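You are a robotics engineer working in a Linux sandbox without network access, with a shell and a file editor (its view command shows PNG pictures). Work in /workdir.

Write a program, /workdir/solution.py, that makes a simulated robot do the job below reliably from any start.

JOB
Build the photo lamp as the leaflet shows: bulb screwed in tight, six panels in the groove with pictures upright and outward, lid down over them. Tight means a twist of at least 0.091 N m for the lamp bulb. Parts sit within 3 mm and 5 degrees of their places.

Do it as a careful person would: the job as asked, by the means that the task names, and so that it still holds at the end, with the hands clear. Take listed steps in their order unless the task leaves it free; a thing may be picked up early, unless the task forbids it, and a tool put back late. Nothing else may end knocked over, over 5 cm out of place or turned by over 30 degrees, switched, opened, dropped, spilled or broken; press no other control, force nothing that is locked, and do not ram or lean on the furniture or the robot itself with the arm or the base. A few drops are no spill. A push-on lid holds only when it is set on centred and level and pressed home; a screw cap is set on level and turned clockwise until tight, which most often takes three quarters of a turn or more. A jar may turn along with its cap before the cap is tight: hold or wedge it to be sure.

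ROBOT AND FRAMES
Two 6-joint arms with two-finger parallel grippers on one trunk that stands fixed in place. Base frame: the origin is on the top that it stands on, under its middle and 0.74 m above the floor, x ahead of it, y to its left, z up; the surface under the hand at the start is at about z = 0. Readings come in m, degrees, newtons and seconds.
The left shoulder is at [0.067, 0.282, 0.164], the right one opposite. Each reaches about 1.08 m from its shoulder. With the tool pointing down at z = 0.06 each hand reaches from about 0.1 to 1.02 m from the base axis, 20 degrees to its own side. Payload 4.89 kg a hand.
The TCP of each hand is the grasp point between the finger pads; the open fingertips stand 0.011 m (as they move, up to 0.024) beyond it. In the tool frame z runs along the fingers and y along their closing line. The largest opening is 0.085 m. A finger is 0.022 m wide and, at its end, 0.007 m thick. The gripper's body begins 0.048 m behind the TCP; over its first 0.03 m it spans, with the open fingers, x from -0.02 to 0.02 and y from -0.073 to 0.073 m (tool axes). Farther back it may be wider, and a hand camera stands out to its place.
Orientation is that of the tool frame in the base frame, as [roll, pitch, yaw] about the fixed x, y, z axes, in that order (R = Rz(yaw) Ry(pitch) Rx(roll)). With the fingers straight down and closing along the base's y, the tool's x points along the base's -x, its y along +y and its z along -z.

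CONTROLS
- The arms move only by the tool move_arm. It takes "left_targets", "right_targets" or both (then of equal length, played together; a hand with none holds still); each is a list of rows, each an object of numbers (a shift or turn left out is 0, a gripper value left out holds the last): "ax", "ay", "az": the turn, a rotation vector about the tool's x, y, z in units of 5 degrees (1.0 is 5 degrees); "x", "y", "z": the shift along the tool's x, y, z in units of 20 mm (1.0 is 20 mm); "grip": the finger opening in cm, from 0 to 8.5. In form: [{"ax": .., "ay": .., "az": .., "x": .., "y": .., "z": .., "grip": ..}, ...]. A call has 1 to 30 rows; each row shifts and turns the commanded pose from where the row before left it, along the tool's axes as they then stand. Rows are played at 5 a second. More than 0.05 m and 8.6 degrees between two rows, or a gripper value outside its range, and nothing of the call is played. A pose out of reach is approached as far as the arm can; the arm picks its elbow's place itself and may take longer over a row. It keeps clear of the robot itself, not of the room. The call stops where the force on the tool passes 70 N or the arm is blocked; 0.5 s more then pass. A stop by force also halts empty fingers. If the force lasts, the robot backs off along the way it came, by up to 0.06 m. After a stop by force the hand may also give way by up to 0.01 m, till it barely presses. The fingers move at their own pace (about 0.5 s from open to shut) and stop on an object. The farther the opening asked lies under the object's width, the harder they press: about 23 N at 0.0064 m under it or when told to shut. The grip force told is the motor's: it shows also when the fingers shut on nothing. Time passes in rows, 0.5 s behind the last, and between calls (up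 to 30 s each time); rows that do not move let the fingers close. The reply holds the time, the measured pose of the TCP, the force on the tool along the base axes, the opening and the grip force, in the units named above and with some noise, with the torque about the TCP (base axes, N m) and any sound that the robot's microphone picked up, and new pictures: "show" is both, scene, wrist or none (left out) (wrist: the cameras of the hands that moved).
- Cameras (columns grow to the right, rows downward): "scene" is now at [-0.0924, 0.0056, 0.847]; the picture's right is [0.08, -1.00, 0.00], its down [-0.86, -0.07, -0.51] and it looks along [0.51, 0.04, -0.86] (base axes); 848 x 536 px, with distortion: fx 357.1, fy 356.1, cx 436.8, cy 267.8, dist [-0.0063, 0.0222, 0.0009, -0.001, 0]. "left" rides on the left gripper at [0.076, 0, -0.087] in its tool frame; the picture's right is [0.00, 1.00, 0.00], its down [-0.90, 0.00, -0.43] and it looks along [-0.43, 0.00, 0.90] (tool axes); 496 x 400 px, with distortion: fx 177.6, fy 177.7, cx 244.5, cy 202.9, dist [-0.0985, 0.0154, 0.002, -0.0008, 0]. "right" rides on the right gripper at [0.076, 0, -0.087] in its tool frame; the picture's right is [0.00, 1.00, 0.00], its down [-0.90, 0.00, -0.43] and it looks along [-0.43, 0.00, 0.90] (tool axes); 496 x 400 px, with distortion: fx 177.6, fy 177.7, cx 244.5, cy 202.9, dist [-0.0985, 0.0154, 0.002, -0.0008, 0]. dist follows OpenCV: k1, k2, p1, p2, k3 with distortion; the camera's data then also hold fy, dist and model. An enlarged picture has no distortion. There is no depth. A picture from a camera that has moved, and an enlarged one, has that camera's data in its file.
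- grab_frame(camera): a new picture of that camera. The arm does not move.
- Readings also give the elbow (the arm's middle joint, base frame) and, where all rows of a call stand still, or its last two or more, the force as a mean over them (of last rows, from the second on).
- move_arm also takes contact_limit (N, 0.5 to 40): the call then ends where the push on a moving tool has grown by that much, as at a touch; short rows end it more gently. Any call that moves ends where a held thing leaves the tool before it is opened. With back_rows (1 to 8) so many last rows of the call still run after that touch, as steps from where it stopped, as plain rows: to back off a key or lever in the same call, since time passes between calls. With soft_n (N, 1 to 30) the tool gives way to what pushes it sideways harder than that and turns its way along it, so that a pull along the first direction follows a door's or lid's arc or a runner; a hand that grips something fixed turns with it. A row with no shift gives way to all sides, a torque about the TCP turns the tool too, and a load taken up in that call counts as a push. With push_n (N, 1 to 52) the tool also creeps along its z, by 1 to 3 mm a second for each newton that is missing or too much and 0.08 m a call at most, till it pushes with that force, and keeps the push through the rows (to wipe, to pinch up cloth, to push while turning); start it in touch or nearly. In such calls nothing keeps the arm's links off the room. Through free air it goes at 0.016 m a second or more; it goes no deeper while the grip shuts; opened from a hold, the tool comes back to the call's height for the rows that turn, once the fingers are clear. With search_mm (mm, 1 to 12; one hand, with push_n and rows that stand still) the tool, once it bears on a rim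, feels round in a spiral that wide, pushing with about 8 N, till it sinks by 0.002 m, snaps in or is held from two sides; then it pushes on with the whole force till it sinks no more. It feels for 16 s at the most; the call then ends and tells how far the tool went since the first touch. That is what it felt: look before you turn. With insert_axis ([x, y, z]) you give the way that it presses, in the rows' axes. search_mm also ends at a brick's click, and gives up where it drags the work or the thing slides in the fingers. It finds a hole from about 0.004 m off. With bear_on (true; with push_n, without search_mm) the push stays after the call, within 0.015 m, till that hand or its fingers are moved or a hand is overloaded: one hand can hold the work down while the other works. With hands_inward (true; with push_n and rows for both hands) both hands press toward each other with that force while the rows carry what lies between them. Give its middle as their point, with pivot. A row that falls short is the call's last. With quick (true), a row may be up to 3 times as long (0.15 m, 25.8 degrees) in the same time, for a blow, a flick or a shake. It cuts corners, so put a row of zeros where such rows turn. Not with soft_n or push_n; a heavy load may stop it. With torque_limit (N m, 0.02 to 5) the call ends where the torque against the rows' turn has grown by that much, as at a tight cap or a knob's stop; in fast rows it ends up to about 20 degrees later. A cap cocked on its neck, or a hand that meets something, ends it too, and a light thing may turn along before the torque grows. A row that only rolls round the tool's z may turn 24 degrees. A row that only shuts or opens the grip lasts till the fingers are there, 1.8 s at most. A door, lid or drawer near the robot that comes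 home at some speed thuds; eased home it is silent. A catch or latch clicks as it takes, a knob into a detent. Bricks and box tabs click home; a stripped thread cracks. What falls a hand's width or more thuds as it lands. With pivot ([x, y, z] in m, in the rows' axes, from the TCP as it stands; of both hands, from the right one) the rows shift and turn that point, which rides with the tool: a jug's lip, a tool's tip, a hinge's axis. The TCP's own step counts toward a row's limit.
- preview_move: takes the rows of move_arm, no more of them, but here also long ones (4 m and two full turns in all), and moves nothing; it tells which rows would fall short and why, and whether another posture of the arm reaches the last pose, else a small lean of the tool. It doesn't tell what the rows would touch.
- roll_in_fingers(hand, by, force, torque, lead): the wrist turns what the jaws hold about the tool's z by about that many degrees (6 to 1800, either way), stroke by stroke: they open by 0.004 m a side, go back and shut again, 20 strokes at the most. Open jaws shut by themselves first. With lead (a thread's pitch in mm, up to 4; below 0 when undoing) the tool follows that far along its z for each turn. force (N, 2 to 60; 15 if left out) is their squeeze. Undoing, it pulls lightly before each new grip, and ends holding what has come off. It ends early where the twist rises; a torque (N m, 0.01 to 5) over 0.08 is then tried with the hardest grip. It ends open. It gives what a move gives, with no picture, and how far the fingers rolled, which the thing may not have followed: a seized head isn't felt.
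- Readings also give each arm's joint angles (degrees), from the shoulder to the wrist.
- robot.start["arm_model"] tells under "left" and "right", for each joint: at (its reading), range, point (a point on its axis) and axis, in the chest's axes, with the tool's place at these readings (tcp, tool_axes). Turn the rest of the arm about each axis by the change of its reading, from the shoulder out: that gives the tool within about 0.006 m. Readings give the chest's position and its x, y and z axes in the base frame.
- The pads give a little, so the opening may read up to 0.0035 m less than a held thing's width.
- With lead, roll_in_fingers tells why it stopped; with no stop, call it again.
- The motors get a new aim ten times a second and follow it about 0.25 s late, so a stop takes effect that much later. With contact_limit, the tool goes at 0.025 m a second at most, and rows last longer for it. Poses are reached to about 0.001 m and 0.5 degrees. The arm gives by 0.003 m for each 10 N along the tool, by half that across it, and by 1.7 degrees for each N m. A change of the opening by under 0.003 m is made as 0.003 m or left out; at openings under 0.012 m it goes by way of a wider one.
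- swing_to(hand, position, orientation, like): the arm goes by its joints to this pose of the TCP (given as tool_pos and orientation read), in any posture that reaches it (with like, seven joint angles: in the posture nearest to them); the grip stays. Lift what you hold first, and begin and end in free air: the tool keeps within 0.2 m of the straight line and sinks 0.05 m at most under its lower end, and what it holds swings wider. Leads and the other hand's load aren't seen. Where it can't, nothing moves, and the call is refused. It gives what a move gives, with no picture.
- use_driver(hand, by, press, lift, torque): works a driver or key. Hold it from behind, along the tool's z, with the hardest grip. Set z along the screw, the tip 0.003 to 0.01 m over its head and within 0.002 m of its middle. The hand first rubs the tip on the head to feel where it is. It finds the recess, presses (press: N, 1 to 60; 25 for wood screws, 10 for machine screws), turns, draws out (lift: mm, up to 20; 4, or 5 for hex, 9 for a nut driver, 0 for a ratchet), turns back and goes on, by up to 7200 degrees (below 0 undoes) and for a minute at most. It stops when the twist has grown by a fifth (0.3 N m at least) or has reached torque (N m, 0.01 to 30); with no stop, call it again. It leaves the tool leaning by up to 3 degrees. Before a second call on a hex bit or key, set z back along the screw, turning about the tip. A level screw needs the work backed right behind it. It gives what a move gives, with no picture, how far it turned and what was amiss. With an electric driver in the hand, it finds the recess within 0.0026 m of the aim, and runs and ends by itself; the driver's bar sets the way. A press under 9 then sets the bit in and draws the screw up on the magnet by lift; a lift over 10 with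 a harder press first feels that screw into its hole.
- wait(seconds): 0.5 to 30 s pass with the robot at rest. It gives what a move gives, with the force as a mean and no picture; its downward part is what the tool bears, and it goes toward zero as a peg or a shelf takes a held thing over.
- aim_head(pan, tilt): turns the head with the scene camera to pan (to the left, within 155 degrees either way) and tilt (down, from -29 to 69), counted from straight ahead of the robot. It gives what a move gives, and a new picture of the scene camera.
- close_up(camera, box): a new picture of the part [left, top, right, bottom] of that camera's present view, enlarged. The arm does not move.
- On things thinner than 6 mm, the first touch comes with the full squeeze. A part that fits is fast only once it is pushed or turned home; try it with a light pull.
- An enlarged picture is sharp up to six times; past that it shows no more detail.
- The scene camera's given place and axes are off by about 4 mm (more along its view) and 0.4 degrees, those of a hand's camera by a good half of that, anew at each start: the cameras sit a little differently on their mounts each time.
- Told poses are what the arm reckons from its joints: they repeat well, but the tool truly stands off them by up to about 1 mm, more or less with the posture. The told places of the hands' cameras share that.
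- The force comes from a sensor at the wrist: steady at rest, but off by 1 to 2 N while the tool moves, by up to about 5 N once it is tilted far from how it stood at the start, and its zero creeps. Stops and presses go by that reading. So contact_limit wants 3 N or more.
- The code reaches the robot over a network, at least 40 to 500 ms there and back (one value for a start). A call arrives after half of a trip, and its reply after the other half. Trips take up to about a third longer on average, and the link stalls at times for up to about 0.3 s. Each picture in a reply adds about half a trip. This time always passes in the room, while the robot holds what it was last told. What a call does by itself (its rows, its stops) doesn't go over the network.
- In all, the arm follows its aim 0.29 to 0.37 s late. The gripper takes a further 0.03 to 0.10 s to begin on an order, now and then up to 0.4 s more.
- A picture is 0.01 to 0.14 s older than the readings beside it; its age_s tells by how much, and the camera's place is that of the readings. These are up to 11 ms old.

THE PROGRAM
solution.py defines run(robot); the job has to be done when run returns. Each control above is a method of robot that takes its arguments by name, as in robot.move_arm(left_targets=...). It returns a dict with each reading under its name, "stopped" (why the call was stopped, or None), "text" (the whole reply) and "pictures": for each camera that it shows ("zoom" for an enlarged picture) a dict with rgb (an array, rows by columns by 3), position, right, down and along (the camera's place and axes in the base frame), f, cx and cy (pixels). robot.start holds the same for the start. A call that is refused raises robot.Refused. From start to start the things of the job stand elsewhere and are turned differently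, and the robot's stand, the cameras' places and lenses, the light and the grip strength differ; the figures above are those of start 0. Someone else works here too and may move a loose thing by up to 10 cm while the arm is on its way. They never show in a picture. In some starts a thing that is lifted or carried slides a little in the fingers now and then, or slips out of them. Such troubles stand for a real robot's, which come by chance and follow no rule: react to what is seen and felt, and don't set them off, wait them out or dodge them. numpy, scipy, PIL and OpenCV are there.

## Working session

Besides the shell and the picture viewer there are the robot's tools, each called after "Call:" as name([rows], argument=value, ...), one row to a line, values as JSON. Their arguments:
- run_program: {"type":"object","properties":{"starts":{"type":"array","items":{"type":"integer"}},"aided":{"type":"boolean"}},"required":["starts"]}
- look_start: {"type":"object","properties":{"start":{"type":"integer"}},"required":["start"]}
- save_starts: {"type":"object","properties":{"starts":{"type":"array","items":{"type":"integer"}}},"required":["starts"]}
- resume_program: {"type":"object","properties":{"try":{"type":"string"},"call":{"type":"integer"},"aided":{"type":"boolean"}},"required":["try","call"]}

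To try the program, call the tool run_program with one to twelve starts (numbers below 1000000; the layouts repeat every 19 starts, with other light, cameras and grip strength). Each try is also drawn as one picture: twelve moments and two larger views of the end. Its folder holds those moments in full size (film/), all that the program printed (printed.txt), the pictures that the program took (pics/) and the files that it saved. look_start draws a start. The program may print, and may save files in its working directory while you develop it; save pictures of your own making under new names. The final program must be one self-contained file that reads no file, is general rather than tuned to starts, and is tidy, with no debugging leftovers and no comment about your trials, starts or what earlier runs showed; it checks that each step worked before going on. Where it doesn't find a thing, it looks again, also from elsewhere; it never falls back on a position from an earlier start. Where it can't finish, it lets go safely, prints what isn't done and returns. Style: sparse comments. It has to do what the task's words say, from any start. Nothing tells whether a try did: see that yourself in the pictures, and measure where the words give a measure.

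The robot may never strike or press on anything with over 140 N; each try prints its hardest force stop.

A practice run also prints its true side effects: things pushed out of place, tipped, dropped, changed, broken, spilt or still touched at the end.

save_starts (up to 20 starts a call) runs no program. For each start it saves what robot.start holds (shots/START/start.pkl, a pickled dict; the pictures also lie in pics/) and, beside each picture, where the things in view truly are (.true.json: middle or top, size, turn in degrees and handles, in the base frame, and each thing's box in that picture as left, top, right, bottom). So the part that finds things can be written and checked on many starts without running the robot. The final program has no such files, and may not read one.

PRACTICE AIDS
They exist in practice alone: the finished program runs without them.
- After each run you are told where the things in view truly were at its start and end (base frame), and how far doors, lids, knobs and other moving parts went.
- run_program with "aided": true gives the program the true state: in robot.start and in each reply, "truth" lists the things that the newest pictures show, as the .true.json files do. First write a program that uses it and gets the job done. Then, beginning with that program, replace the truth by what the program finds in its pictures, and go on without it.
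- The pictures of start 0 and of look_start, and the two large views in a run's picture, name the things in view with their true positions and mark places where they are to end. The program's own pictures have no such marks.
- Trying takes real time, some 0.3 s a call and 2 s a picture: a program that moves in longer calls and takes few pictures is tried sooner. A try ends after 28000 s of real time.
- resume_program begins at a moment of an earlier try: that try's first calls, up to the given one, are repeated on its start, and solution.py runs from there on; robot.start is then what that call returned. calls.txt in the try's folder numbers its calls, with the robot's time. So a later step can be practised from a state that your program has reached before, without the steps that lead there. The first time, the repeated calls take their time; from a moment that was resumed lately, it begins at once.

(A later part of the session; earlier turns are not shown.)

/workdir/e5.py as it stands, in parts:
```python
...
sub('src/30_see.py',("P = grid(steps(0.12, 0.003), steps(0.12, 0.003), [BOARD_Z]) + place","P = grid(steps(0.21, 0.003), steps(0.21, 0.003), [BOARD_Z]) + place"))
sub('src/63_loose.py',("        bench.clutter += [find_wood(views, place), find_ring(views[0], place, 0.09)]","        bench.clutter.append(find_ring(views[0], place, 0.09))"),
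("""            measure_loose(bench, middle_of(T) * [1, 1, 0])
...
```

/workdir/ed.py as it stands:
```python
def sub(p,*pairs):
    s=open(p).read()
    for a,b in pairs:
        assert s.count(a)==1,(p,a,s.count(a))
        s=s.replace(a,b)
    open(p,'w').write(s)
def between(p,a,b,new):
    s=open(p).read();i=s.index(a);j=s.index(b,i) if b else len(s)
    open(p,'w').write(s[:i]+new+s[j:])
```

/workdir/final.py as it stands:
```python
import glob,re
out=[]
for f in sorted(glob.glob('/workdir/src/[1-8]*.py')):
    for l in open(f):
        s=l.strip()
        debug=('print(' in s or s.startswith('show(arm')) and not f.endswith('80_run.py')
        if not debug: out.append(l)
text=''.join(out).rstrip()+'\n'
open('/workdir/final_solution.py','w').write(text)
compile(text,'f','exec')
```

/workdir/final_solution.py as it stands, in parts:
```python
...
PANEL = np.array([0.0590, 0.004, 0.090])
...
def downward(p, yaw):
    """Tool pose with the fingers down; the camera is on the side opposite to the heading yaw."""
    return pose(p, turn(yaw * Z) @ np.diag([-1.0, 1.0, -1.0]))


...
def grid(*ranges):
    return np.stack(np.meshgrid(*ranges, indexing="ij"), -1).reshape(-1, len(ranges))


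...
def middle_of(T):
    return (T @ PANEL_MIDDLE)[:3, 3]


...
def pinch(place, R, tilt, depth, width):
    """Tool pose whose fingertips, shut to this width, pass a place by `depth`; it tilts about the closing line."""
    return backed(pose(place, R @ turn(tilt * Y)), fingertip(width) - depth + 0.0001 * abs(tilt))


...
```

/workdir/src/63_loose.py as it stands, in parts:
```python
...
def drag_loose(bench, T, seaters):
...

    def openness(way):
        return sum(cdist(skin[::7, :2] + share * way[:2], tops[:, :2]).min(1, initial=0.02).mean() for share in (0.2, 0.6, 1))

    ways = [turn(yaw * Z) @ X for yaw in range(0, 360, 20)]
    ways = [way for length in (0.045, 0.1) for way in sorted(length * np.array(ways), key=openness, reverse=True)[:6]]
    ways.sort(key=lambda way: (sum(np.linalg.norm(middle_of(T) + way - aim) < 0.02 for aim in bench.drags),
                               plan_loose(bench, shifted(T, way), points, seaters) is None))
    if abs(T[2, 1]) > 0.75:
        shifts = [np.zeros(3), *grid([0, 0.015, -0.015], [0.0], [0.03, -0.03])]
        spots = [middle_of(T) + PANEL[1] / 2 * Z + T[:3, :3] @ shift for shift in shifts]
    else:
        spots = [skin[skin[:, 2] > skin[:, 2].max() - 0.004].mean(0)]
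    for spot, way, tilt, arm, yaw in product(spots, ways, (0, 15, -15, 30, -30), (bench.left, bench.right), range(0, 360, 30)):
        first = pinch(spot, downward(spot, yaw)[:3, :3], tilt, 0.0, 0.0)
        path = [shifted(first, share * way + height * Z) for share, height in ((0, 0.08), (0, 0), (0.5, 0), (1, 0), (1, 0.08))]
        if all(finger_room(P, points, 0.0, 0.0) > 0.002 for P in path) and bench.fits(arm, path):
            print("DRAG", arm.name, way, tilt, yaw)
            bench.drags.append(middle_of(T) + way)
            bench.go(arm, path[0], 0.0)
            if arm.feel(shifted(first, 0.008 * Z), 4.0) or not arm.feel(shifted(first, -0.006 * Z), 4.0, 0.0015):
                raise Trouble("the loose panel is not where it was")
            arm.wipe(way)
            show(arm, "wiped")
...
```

```bash
cd /workdir && cat src/20_arm.py
```

```text
# ---------------------------------------------------------------- arms

CAMERA = pose([0.0757, 0, -0.087], turn(-25.48 * Y) @ turn(90 * Z))

HAND = np.vstack([beads(-0.242 * Z, -0.10 * Z, 0.045), beads([0, -0.054, -0.066], [0, 0.054, -0.066], 0.022),
                  beads([0.04, 0, -0.11], [0.078, 0, -0.09], 0.028)])
FINGERS = beads([0, -0.04, -0.005], [0, 0.04, -0.005], 0.025)
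LINK_RADII = 0.06, 0.065, 0.05, 0.05, 0.05
FARTHEST = 0.61
SPARE = 0.013


def fingertip(width):
    """How far the fingertips stand beyond the TCP."""
    return 0.0245 - 0.0135 * (width / 0.085) ** 2


def finger_hulls(width):
    """Convex pieces of the gripper, in tool axes."""
    tip, half = fingertip(width), width / 2
    pieces = [corners([-0.02, -0.073, -0.078], [0.02, 0.073, -0.048])]
    for side in (1, -1):
        pad = corners([-0.012, half, tip - 0.04], [0.012, half + 0.009, tip + 0.001])
        link = np.vstack([corners([-0.016, half + 0.005, tip - 0.04], [0.016, half + 0.022, tip - 0.018]),
                          corners([-0.02, 0.012, -0.07], [0.02, 0.05 + 0.6 * half, -0.05])])
        pieces += [pad * [1, side, 1], link * [1, side, 1]]
    return pieces


def finger_room(T, points, shut, opened):
    """The gap between these points and the fingers on their way in along z, and from open to shut."""
    x, y, z = apply(inv(T), points).T
    tip = fingertip(shut)
    wide = np.interp(z, [-0.048, tip - 0.025, tip - 0.018], [0.02, 0.016, 0.011])
    outer = np.interp(z, [-0.063, -0.0265, tip - 0.025, tip], [0.073, *(opened / 2 + np.array([0.032, 0.012, 0.008]))])
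    inner = np.interp(z, [-0.048, -0.02], [-0.01, shut / 2])
    return np.max([np.abs(x) - wide, np.abs(y) - outer, inner - np.abs(y), z - tip], axis=0).min()


def route(A, B, spin=0.0, step=0.04, swing=8.0):
    """Poses on the straight way from A to B, with `spin` more degrees about the tool's z."""
    normal = np.cross(A[:3, 2], B[:3, 2])
    lean = angle(A[:3, 2], B[:3, 2]) * unit(normal + 1e-12)
    roll = heading((turn(lean) @ A[:3, :3]).T @ B[:3, 0]) + spin
    shift = B[:3, 3] - A[:3, 3]
    count = int(np.ceil(max(np.linalg.norm(shift) / step, np.hypot(np.linalg.norm(lean), roll) / swing, 1) - 1e-9))
    return [pose(A[:3, 3] + s * shift, turn(s * lean) @ A[:3, :3] @ turn(s * roll * Z))
            for s in np.arange(1, count + 1) / count]


def rows_of(start, poses):
    rows = []
    for A, B in zip([start] + poses, poses):
        D = inv(A) @ B
        values = np.r_[D[:3, 3] / 0.02, turn_of(D[:3, :3]) / 5]
        rows.append(dict(zip(("x", "y", "z", "ax", "ay", "az"), map(float, values))))
    return rows


class Arm:
    def __init__(self, robot, name, readings):
        self.robot, self.name, self.readings = robot, name, readings
        self.side = 1 if name == "left" else -1
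        chest = np.array(readings["chest position"])
        self.root = chest + robot.start["arm_model"][name]["point"][0]
        self.lens = robot.start["pictures"][name]
        self.mount = np.zeros(6)
        self.white = None
        self.load = self.held = self.thickness = None
        self.refused = []
        self.bias = np.eye(4)
        self.aim = self.tool

    def read(self, what):
        return self.readings[f"{self.name}_{what}"]

    @property
    def tool(self):
        """The told pose, corrected so that it agrees with the hand's last picture."""
        R = Rotation.from_euler("xyz", self.read("orientation"), degrees=True).as_matrix()
        return self.bias @ pose(self.read("tool_pos"), R)

    @property
    def calibrated(self):
        return self.white is not None

    @property
    def width(self):
        return self.read("grip_width")

    def solve(self, T):
        """Joint angles (base, shoulder, elbow, pitch, bend, roll) and link points for a tool pose, or None."""
        mirror = np.array([1, -self.side, 1])
        z, x = T[:3, 2] * mirror, T[:3, 0] * mirror
        wrist = (T[:3, 3] - self.root) * mirror - 0.242 * z
        radius = np.hypot(*wrist[:2])
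        if radius < 0.14:
            return None
        base = heading(wrist) - np.degrees(np.arcsin(0.134 / radius))
        ahead, inward = turn(base * Z).T[:2]
        link = unit(np.cross(z, inward))
        hub = wrist - 0.1 * link - 0.127 * inward
        length = np.hypot(hub @ ahead, hub[2])
        if not 0.13 < length < 0.81:
            return None
        elbow = np.degrees(np.arccos((length ** 2 - 0.425 ** 2 - 0.392 ** 2) / (2 * 0.425 * 0.392)))
        lift = np.arctan2(hub @ ahead, hub[2]) - np.arccos((length ** 2 + 0.425 ** 2 - 0.392 ** 2) / (2 * 0.425 * length))
        pitch = np.degrees(lift) + elbow + 90 - np.degrees(np.arctan2(link @ ahead, link[2]))
        roll = np.degrees(np.arctan2(np.cross(-link, x) @ z, -link @ x))
        joints = np.array([base, np.degrees(lift), elbow, wrap(pitch - 100) + 100, angle(z, inward), roll])
        knee = 0.425 * (np.sin(lift) * ahead + np.cos(lift) * Z)
        points = np.array([0.138 * inward, knee + 0.138 * inward, knee, hub, wrist - 0.1 * link, wrist])
        return joints, points * mirror + self.root

    def body(self, T):
        """Balls that fill the arm and the hand, without the fingers."""
        solution = self.solve(T)
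        if solution is None:
            return carried(T, HAND)
        points = solution[1]
        links = [beads(a, b, radius) for a, b, radius in zip(points, points[1:], LINK_RADII)]
        return np.vstack([beads(self.root, 1.15 * points[0] - 0.15 * self.root, 0.075), *links, carried(T, HAND)])

    def self_room(self, T, extra):
        """How far the hand and its load are from the zone that the controller keeps clear round the shoulder."""
        solution = self.solve(T)
        if solution is None:
            return 0.0
        shoulder, elbow = solution[1][:2]
        zone = np.vstack([beads(self.root * [1, 1, 0], self.root, 0.08), beads(shoulder, elbow, 0.082),
                          beads(self.root, 1.15 * shoulder - 0.15 * self.root, 0.08)])
        return distances(carried(T, np.vstack([HAND, FINGERS, extra])), zone).min()

    def room(self, T, obstacles, extra=np.zeros((0, 4))):
        """Distances to each obstacle, the arm's own shoulder, the bench and the wall; `extra` balls ride with the tool."""
        balls = np.vstack([self.body(T), carried(T, extra)])
        x, _, z, radius = balls.T
        return np.r_[distances(balls, obstacles), self.self_room(T, extra), (z - radius).min(), FARTHEST - (x + radius).max()]

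    def reaches(self, T, spare=0.0):
        solution = self.solve(T)
        low, high = np.array([[-165, -92, 8, -60, 15, -172], [165, 108, 159, 268, 165, 172]])
        if any(np.all(np.less(gap(T, bad), (0.02, 8))) for bad in self.refused):
            return False
        return solution is not None and bool(np.all((solution[0] > low + spare) & (solution[0] < high - spare)))

    def can_follow(self, start, poses):
        if not all(self.reaches(T) for T in poses):
            return False
        solutions = [solution[0] for solution in map(self.solve, [start] + poses) if solution]
        return len(solutions) < 2 or np.abs(np.diff(solutions, axis=0)).max() < 60

    def way(self, stops, **pace):
        """Poses through these stops that keep the joints in range, or None."""
        poses = []
        for A, B in zip(stops, stops[1:]):
            if len(stops) > 2 and np.allclose(A, B):
                continue
            legs = (route(A, B, spin, **pace) for spin in (0, 360, -360))
            leg = next((leg for leg in legs if self.can_follow(A, leg)), None)
            if leg is None:
                return None
            poses += leg
        return poses

    def send(self, rows, **options):
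        try:
            self.readings.update(self.robot.move_arm(**{self.name + "_targets": rows}, **options))
        except self.robot.Refused as refusal:
            raise Trouble(f"the robot refused a move: {refusal}") from None
        return self.readings["stopped"]

    def check_hold(self):
        if self.load is not None and self.width < 0.6 * self.thickness:
            name, self.load = self.load, None
            raise Trouble(f"the {name} slipped out of the fingers")

    def follow(self, poses, grip=None, **options):
        """Plays the poses; returns why the arm stopped, or None."""
        for k in range(0, len(poses), 30):
            part = poses[k:k + 30]
            rows = rows_of(self.aim, part)
            if grip is not None and k == 0:
                rows[0]["grip"] = 100 * grip
            stopped = self.send(rows, **options)
            short = not stopped and "out of reach" in self.readings["text"] and gap(self.tool, part[-1])[0] > 0.004
            self.aim = self.tool if stopped or short else part[-1]
            self.check_hold()
            if short:
                self.refused.append(part[-1])
                raise Trouble(f"the {self.name} arm fell short of its aim")
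            if stopped:
                return stopped
        return None

    def play(self, poses, grip=None):
        stopped = self.follow(poses, grip)
        if stopped:
            raise Trouble(stopped)

    def move(self, goal, grip=None, step=0.02):
        self.play(route(self.aim, goal, step=step), grip)

    def rebase(self):
        """In free air the tool is where it was told to be."""
        if gap(self.tool, self.aim)[0] > 0.002:
            self.aim = self.tool

    def settle(self, goal, step=0.02):
        """Moves to the goal, allowing for how far the tool now stands off its aim."""
        self.move(goal @ inv(self.tool) @ self.aim, step=step)

    def feel(self, goal, force=5.0, step=0.004):
        """Settles at the goal unless it touches something on the way; tells whether it did."""
        before = np.array(self.read("wrist_force"))
        stopped = self.follow(route(self.aim, goal @ inv(self.tool) @ self.aim, step=step), contact_limit=force)
        return stopped is not None or np.linalg.norm(self.read("wrist_force") - before) > 0.7 * force

    def search(self):
        """Presses down lightly and feels round for an opening."""
        self.send([{}] * 3, push_n=6, search_mm=3, insert_axis=[float(v) for v in -self.aim[2, :3]])
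        self.aim = self.tool
        self.check_hold()

    def wipe(self, way):
        """Moves sideways while it presses lightly along the fingers."""
        poses = route(self.aim, shifted(self.aim, way), step=np.linalg.norm(way) / 24)
        self.send([{}] * 5 + rows_of(self.aim, poses), push_n=6, soft_n=9)
        self.aim = self.tool

    def grip(self, width):
        self.send([{"grip": 100 * width}])

    def close_on(self, name, T, width):
        """Shuts the fingers on a thing at T that should be this wide."""
        for opening in (width - 0.012, 0.0) if width > 0.04 else (0.0,):
            self.grip(opening)
            if abs(self.width - width) > max(0.002, 0.15 * width):
                self.grip(min(width + 0.014, 0.085))
                raise Trouble(f"the fingers missed the {name}")
        self.load, self.held, self.thickness = name, inv(self.tool) @ T, width

    def let_go(self, opening):
        self.load = None
        self.grip(opening)

    def room_for(self, G, width):
        """The gap between these fingers and those of the other hand, should it grip the held thing at G."""
        points = [np.linspace(a, b, 12) for hull in finger_hulls(self.thickness) for a, b in combinations(hull, 2)]
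        return finger_room(self.held @ G, np.vstack(points), width, width + SPARE)

    def take_from(self, giver, G, width):
        """Grips what the other hand holds at G, where it is this wide; that hand lets go and draws back."""
        self.move(backed(giver.thing @ G, 0.035), width + SPARE)
        if self.feel(giver.thing @ G, 4.0) and gap(self.tool, giver.thing @ G)[0] > 0.003:
            self.move(backed(self.aim, 0.06), step=0.012)
            raise Trouble(f"something is in the way of the fingers at the {giver.load}")
        self.close_on(giver.load, giver.thing, width)
        giver.let_go(giver.thickness + SPARE)
        giver.move(backed(giver.aim, 0.06), step=0.015)

    @property
    def thing(self):
        """The pose of what the fingers hold."""
        return self.tool @ self.held

    def slides(self, most=0.015):
        """Where it would be, had it slid towards the fingertips."""
        return [shifted(self.thing, d * self.tool[:3, 2]) for d in np.arange(0, most + 0.001, 0.005)]

    def accept(self, results):
        """Takes over the best fit (pose, fit) of the held thing; one far from the present pose has to be clearly better."""
        T, fit = max(results, key=lambda result: result[1].share - 15 * min(gap(result[0], self.thing)[0], 0.008))
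        print("held", self.load, (inv(self.thing) @ T)[:3, 3] * 1000, turn_of((inv(self.thing) @ T)[:3, :3]), fit.share, fit.count)
        if fit.share > 0.52:
            self.held = inv(self.tool) @ T
        return fit.share > 0.52

    def look(self, points=None):
        """A picture of the hand's camera: whole, or enlarged so that it holds these points."""
        self.readings.update(self.robot.wait(seconds=0.5))
        self.check_hold()
        if points is None:
            picture = self.robot.grab_frame(camera=self.name)["pictures"][self.name]
        else:
            lens = View(self.lens)
            lens.told = self.tool @ CAMERA
            lens.remount(self.mount)
            uv = lens.pixels(points)
            low, high = np.clip([uv.min(0) - 4, uv.max(0) + 4], 0, lens.size)
            half = np.maximum((high - low) / 2, [42, 34])
            middle = np.clip((low + high) / 2, half, lens.size - half)
            box = [int(v) for v in np.r_[middle - half, middle + half]]
            picture = self.robot.close_up(camera=self.name, box=box)["pictures"]["zoom"]
        view = View(picture, self.mount, self.white)
        correction = view.told @ inv(CAMERA) @ inv(self.tool)
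        self.bias, self.aim = correction @ self.bias, correction @ self.aim
        view.own = [apply(self.tool, hull) for hull in finger_hulls(self.width)]
        return view
```

```bash
cd /workdir && python - <<'P'
from ed import sub
sub('src/63_loose.py',
('''    if abs(T[2, 1]) > 0.75:
        shifts = [np.zeros(3), *grid([0, 0.015, -0.015], [0.0], [0.03, -0.03])]
        spots = [middle_of(T) + PANEL[1] / 2 * Z + T[:3, :3] @ shift for shift in shifts]
    else:
        spots = [skin[skin[:, 2] > skin[:, 2].max() - 0.004].mean(0)]
    for spot, way, tilt, arm, yaw in product(spots, ways, (0, 15, -15, 30, -30), (bench.left, bench.right), range(0, 360, 30)):
        first = pinch(spot, downward(spot, yaw)[:3, :3], tilt, 0.0, 0.0)
''','''    steep, arms = abs(T[2, 1]) < 0.75, (bench.left, bench.right)
    ridge = skin[skin[:, 2] > skin[:, 2].max() - 0.004].mean(0)
    shifts = [np.zeros(3), *grid([0, 0.015, -0.015], [0.0], [0.03, -0.03])]
    spots = [ridge] * int(steep) + [middle_of(T) + PANEL[1] / 2 * Z + T[:3, :3] @ shift for shift in shifts]
    for spot, way, tilt, arm, yaw in product(spots, ways, (0, 15, -15, 30, -30), arms, range(0, 360, 30)):
        first = pinch(spot, downward(spot, yaw)[:3, :3], tilt, 0.0, 0.0)
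        if steep and spot is not ridge and abs(first[:3, 2] @ T[:3, 1]) < 0.8:
            continue
'''))
P
./build.sh full.py runs/050_start143/state256.pkl; cat full.py; tail -30 runs/050_start143/out.txt | cut -c1-220
```

```text
_run,_next=run,next_step
def next_step(bench):
    NOW['b']=bench;r=_next(bench);checkpoint(bench,r[1]);return r
_back=draw_back
def draw_back(bench):
    print('FAIL',' '.join(l.strip().split(', in ')[-1] for l in traceback.format_exc().split('\n') if ', in ' in l))
    for a in (bench.left,bench.right):
        with suppress(Trouble): bench.look(a)
    _back(bench)
def run(robot):
    robot=Counted(robot)
    if 'BLOB' in globals():
        b=restore(robot,BLOB);globals()['Bench']=lambda r:b
    try: _run(robot)
    except Exception: print('CRASH',traceback.format_exc()[-1500:])
reading 0.65 0.96 [0.305 0.137]
ring 0.22104750997157235 [0.2384 0.0405 0.    ]
Trouble with panel 6 of 6: can't get at the loose panel
FAIL run fit_a_panel fetch_loose
  look 120 left
  look 121 right
CHECKPOINT 484 panel 6 of 6
  #485 go l t 881.9 [0.2659, -0.0037, 0.2992] err [ 0.5  1.4 -0.2] [0.2 0.2 0. ] F [-0.2, -0.5, -0.6] T -0.02 w 0.0848 0.0  
  look 122 left
  #488 go l t 887.0 [0.2659, -0.0036, 0.2991] err [ 0.3  1.3 -0.6] [0.  0.3 0. ] F [0.0, -0.1, -0.1] T -0.03 w 0.0848 0.1  
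  look 123 left
  #491 go l t 892.2 [0.2659, -0.0037, 0.2992] err [ 0.3  1.2 -0.7] [-0.   0.2  0. ] F [0.2, -0.5, -0.4] T -0.03 w 0.0848 0.1  
  look 124 left
search [ 0.2658 -0.0047  0.    ] 3 0.5910383194399591 [ 0.2651 -0.007   0.0251]
  #494 go l t 896.7 [0.2367, -0.0348, 0.1894] err [ 0.2  1.3 -0.2] [0.2 0.2 0. ] F [-0.2, 0.0, 0.3] T 0.0 w 0.0848 0.1  
  look 125 left
  #497 go l t 904.7 [0.3031, -0.0167, 0.1888] err [-0.7  0.9 -0.6] [ 0.2  0.2 -0. ] F [-0.1, -0.6, 0.0] T -0.02 w 0.0848 0.1  
  look 126 left
  #500 go l t 910.0 [0.2541, 0.0331, 0.1896] err [-0.3  1.7  0.2] [ 0.3  0.1 -0. ] F [-0.3, 0.0, -0.2] T -0.02 w 0.0848 0.1  
  look 127 left
LOOSE 0.5475463011024856 [ 0.2659 -0.0048  0.025 ] [0.0685 0.8024 0.5929] [-0.9959  0.0898 -0.0064] 0.7938931297709924 104
reading 0.64 0.96 [0.303 0.137]
ring 0.26548970033235164 [0.2381 0.041  0.    ]
Trouble with panel 6 of 6: can't get at the loose panel
FAIL run fit_a_panel fetch_loose
  look 128 left
  look 129 right
  #507 go l t 920.2 [0.2537, 0.0334, 0.249] err [-0.7  2.  -0.4] [ 0.2  0.1 -0.1] F [-0.4, -0.2, -0.7] T 0.0 w 0.0848 0.1  
Not done: panel 6 of 6, and all that follows it in the leaflet.
  #508 go l t 923.1 [0.5006, 0.29, 0.439] err [ 1.  -0.1 -0.5] [-0.4  0.2 -0. ] F [-0.4, -0.7, -0.8] T -0.03 w 0.0848 0.0  
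```

Call:
resume_program(try="050_start143", call=256)

```text
start 143: the program ran to its end; ended at 971 s after 249 calls; force stops 0; side effects: none; picture: runs/051_start143/film.png
truly, at the start (base frame, m): photo lamp base middle [0.253, -0.086, 0.02], turned 94.0 degrees; photo panel middle [0.192, 0.168, 0.054], turned -94.0 degrees; photo panel middle [0.244, 0.165, 0.054], turned -94.0 degrees; photo panel middle [0.301, 0.161, 0.054], turned -94.0 degrees; photo panel middle [0.185, 0.068, 0.054], turned -94.0 degrees; photo panel middle [0.238, 0.065, 0.054], turned -94.0 degrees; photo panel middle [0.295, 0.061, 0.054], turned -94.0 degrees; photo lamp lid middle [0.254, -0.414, 0.026], turned 17.0 degrees; lamp bulb middle [0.26, -0.219, 0.022], turned -38.0 degrees; photo lamp leaflet middle [0.506, 0.012, 0.133], turned -89.0 degrees; folded cleaning cloth middle [0.89, 0.31, 0.13], turned 180.0 degrees; lid board middle [0.247, -0.314, 0.012], turned -89.0 degrees
truly, at the end (base frame, m): photo lamp base middle [0.255, -0.087, 0.02], turned 91.0 degrees; photo panel middle [0.199, -0.089, 0.057], turned -89.0 degrees; photo panel middle [0.229, -0.136, 0.057], turned -29.0 degrees; photo panel middle [0.284, -0.135, 0.057], turned 31.0 degrees; photo panel middle [0.225, -0.039, 0.057], turned -149.0 degrees; photo panel middle [0.311, -0.085, 0.057], turned 91.0 degrees; photo lamp lid middle [0.255, -0.087, 0.111], turned 32.0 degrees; lamp bulb middle [0.255, -0.087, 0.06], turned 106.0 degrees
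```

```bash
cd /workdir && grep -v '^  #\|^  look' runs/051_start143/out.txt | cut -c1-200 | head -70
```

```text
CHECKPOINT 256 panel 6 of 6
search [0.2779 0.0303 0.    ] 3 0.6888370973055858 [ 0.2651 -0.0062  0.0272]
LOOSE 0.550646463640908 [ 0.2661 -0.004   0.0258] [0.0573 0.7856 0.6161] [-0.9957  0.0901 -0.0223] 0.6259541984732825 82
reading 0.61 0.96 [0.304 0.147]
ring 0.21229370654370924 [0.1841 0.0438 0.    ]
DRAG left [ 0.0423 -0.0154  0.    ] 30 60
search [ 0.2661 -0.004   0.    ] 3 0.7081594665136727 [ 0.3045 -0.0184  0.0172]
LOOSE 0.7043783006172978 [ 0.3053 -0.019   0.017 ] [0.2499 0.467  0.8482] [ 0.8775 -0.4795  0.0055] 0.84 105
reading 0.73 1.0 [0.132 0.287]
reading 0.73 1.0 [0.14  0.303]
ring 0.21937160870368572 [0.2975 0.0306 0.    ]
DRAG left [0.045 0.    0.   ] 15 30
search [ 0.3053 -0.019   0.    ] 3 0.8938178800363324 [ 0.3418 -0.0198  0.0031]
LOOSE 0.8249368721718254 [ 0.3415 -0.0199  0.0019] [-0.0047 -0.0278  0.9996] [-0.8792  0.4763  0.0091] 0.6171428571428571 108
reading 0.72 1.0 [0.273 0.123]
reading 0.7 1.0 [0.265 0.13 ]
ring 0.1725377915584829 [ 0.3128 -0.0408  0.    ]
PLAN right 0.059 [0.    0.01  0.018] [-0.  0. -1.] True 0.0015
loose grasp [ 0.215   0.0066 -7.2061] [0.7, -1.2, 0.2]
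held panel [-0.2211  0.707   0.7642] [-1.0157 -0.0847 -4.7867] 0.7008547008547008 82
reading 0.65 1.0 [0.301 0.133]
PASS left [0.    0.    0.064] [ 0.  0. -1.]
held panel [-0.1275 -1.4784 -0.1263] [-0.9911 -0.215   3.6703] 0.6837606837606838 80
base [ 0.0286 -0.0383] -28.604411673954285 0.8137254901960784 83
REGRIP
stands 6.800681382257478 [0.9356 0.353  6.3262]
held panel 1.2941744022849067
foot [-0.1938  0.3984 13.5246]
foot after [-0.2148  0.0836  0.025 ]
CHECKPOINT 376 the lid
lid vote 0.102 0.2572081 [ 0.2411 -0.1181  0.    ]
lid vote 0.009 0.80688995 [ 0.254 -0.41   0.   ]
base [-0.3395  0.1359] -28.857964769577713 0.9026548672566371 102
LEANS right [ 0.  -4.7 -3.9  4.3  4.2 -4.4] [ 0.2547 -0.086 ]
nudged 1 -4.7 1.0699755800627555
nudged 5 -4.4 1.427957890614888
nudged 2 -3.9000000000000004 0.39729923614111734
nudged 4 4.2 -0.31927952661403924
nudged 3 4.3 -0.5429921065191676
base [-0.3897  0.3176] -28.851602309156014 0.7864077669902912 81
LEANS right [-0.2  2.2 -0.4 -0.2  0.   2.3] [ 0.2544 -0.0857]
nudged 1 2.2 -1.4291176431552657
nudged 5 2.3 -1.7467194134102513
base [ 0.293  -0.0957] -28.731326600723268 0.7444444444444445 67
LEANS right [-0.3 -1.9  0.2 -0.1 -0.3 -2.6] [ 0.2546 -0.0858]
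nudged 5 -2.6000000000000005 2.015965501206189
base [-0.2237  0.4188] -28.478397871544605 0.8518518518518519 69
LEANS right [ 0.1 -0.4  0.  -0.2 -0.1  3. ] [ 0.2544 -0.0854]
nudged 5 3.0 -0.5264551806299853
base [ 0.1294 -0.4098] -28.61041365684553 0.803921568627451 82
LEANS right [-0.2 -0.4  0.1 -0.3 -0.4 -0.5] [ 0.2545 -0.0858]
base [-0.0022 -0.7761] -28.893064655851266 0.9761904761904762 82
LEANS right [ 0.3 -0.4 -0.3 -0.7 -0.5 -0.1] [ 0.2545 -0.0865]
lid [ 0.2544 -0.4128  0.0103] [ 0.0074 -0.0072  0.9999]
lid [ 0.2545 -0.4129  0.0101] [ 0.0044 -0.0032  1.    ]
held lid [ 0.9107 -1.3102 -0.3853] [-1.8682 -2.8117  0.0873] 0.7647058823529411 65
held lid [ 0.8442 -0.5301 -0.4823] [-1.1188 -2.0873 -0.3822] 0.8045977011494253 70
lid depth 7.527352814564292 [-0.3443  0.2526]
pressed 7.732199041919005 [ 0.5588 -0.5783]
under lid [0.4535 0.6438] 0.6304347826086957 29
under lid [ 0.253  -0.1242] 0.7446808510638298 35
under lid [1.041  0.1228] 0.7692307692307693 40
LID CHECK [-0.2488  0.1201  0.5363] [ 0.4564 -0.0674  0.3079] 0.6264044943820225
The lamp is built.
```

View /workdir/runs/051_start143/film.png

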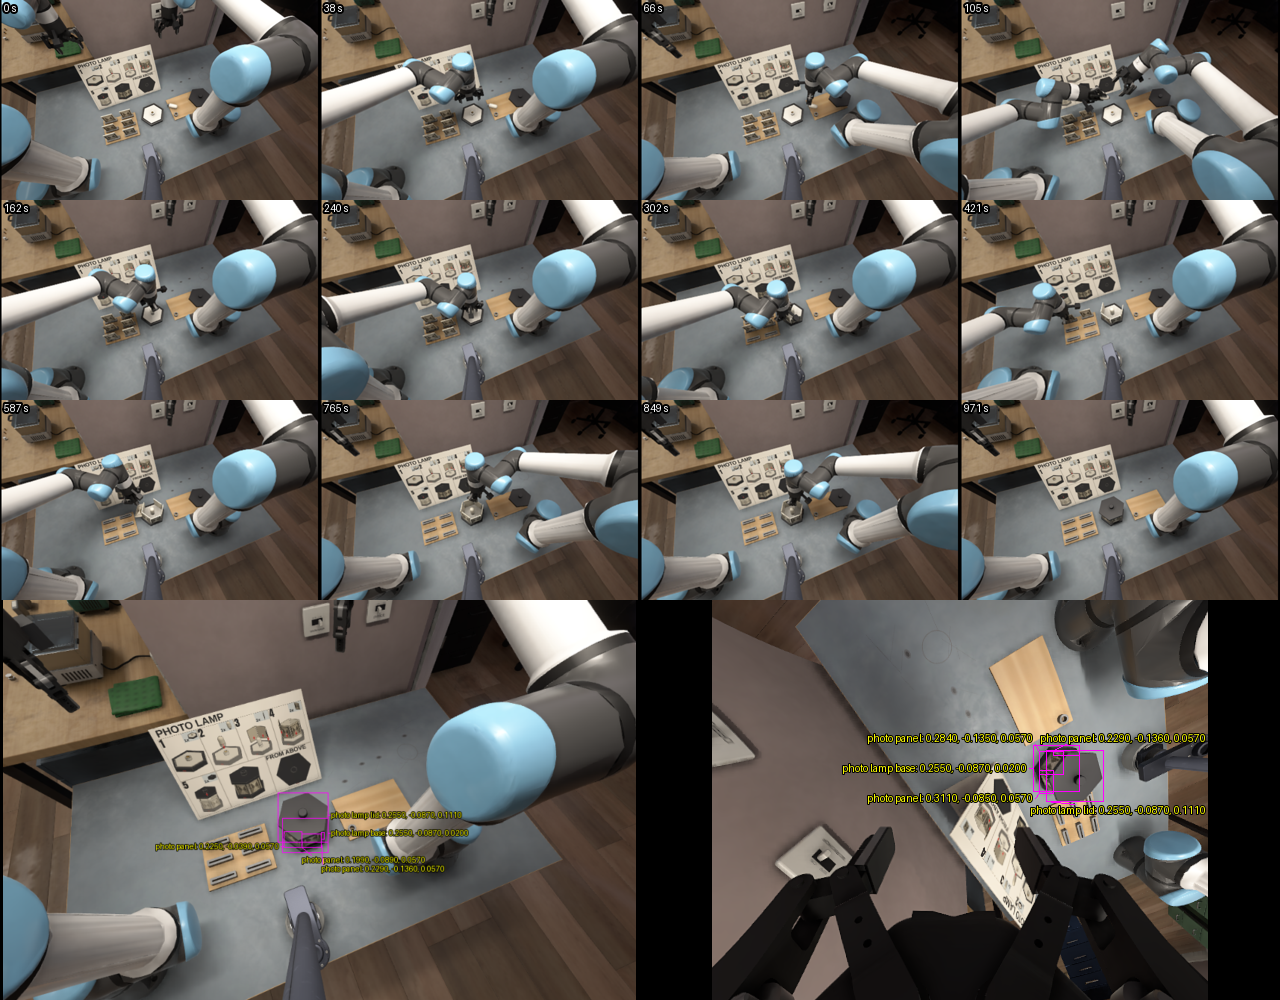

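```bash
cd /workdir && rm -rf src_v7 && cp -r src src_v7 && python final.py && cp final_solution.py solution.py && cp final_solution.py final_v7.py && wc -l solution.py && awk 'length>128' solution.py | wc -l; grep -n "print(\|open(\|pickle\|show(\|truth" solution.py; python -m pyflakes solution.py 2>&1 | head; grep -n "#" solution.py | head -40; sed -n 1,60p solution.py
```

```text
2311 solution.py
0
2298:            print(f"Trouble with {name}: {trouble}")
2303:                print(f"Not done: {name}, and all that follows it in the leaflet.")
2311:        print("The lamp is built.")
python3.13: No module named pyflakes
17:# Sizes of the parts, in metres. Hexagons are given by their apothem.
40:# ---------------------------------------------------------------- geometry
170:# ---------------------------------------------------------------- pictures
332:# ---------------------------------------------------------------- arms
632:# ---------------------------------------------------------------- finding the parts
695:# The base: origin on the bench, x towards a corner.
783:# The panel board: origin on the bench, x across the panels.
821:# A panel: origin at the middle of its foot, z up, y through the picture.
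990:# The lid: origin at the middle of its lower edge, x towards a corner.
1029:# The bulb: origin at the tip of its thread, z towards the dome.
1136:# The leaflet: origin at the middle of its foot, x to its back.
1147:# ---------------------------------------------------------------- the bench
1412:# ---------------------------------------------------------------- the bulb
1419:# Tool poses in the bulb's axes, the upright ones first. For a lying bulb x points down.
1631:# ---------------------------------------------------------------- the panels
1633:# Tool poses in a panel's axes, the upright ones first.
1779:# ---------------------------------------------------------------- panels that have come loose
2050:# ---------------------------------------------------------------- panels that lean
2104:# ---------------------------------------------------------------- the lid
2106:# Tool poses in the lid's axes, the upright ones first.
2258:# ---------------------------------------------------------------- the job
"""Builds the photo lamp: bulb, six panels, lid.

The hand cameras find the parts by fitting wire models to edges, and each last approach is made by touch.
A step that does not work raises Trouble; the hands then draw back, look again and take it up anew."""
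import copy
from collections import Counter
from contextlib import suppress
from itertools import combinations, product

import cv2
import numpy as np
from scipy.ndimage import gaussian_filter1d, map_coordinates
from scipy.optimize import least_squares
from scipy.spatial.distance import cdist
from scipy.spatial.transform import Rotation

# Sizes of the parts, in metres. Hexagons are given by their apothem.
PLATE, PLATE_Z, RIM = 0.0535, 0.024, 0.0646
GROOVE, GROOVE_Z = 0.0559, 0.012
SOCKET_Z = 0.040
PANEL = np.array([0.0590, 0.004, 0.090])
PANEL_TOP = GROOVE_Z + PANEL[2]
BOARD_Z, HOLDER_Z = 0.009, 0.023
HOLDERS = [np.array([x, y, 0.0]) for y in (-0.05, 0.05) for x in (0.055, 0.0, -0.055)]
BULB_R, BULB_LENGTH, COLLAR, DOME, PITCH = 0.013, 0.066, 0.018, 0.053, 0.0028
BULB_HOME, RING_Z = 0.027, 0.021
LID_DEPTH, LID_TOP, KNOB_TOP, KNOB_R = 0.008, 0.012, 0.034, 0.0125

X, Y, Z = np.eye(3)


class Trouble(Exception):
    """A step did not work."""


class Blocked(Trouble):
    """No pose or way could be planned; nothing has gone wrong with the things."""


# ---------------------------------------------------------------- geometry

def unit(v):
    return v / np.linalg.norm(v, axis=-1, keepdims=True)


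def turn(vector):
    return Rotation.from_rotvec(vector, degrees=True).as_matrix()


def turn_of(R):
    return Rotation.from_matrix(R).as_rotvec(degrees=True)


def pose(p=(0, 0, 0), R=np.eye(3)):
    T = np.eye(4)
    T[:3, :3], T[:3, 3] = R, p
    return T


def flat(x, y, yaw, z=0.0):
```

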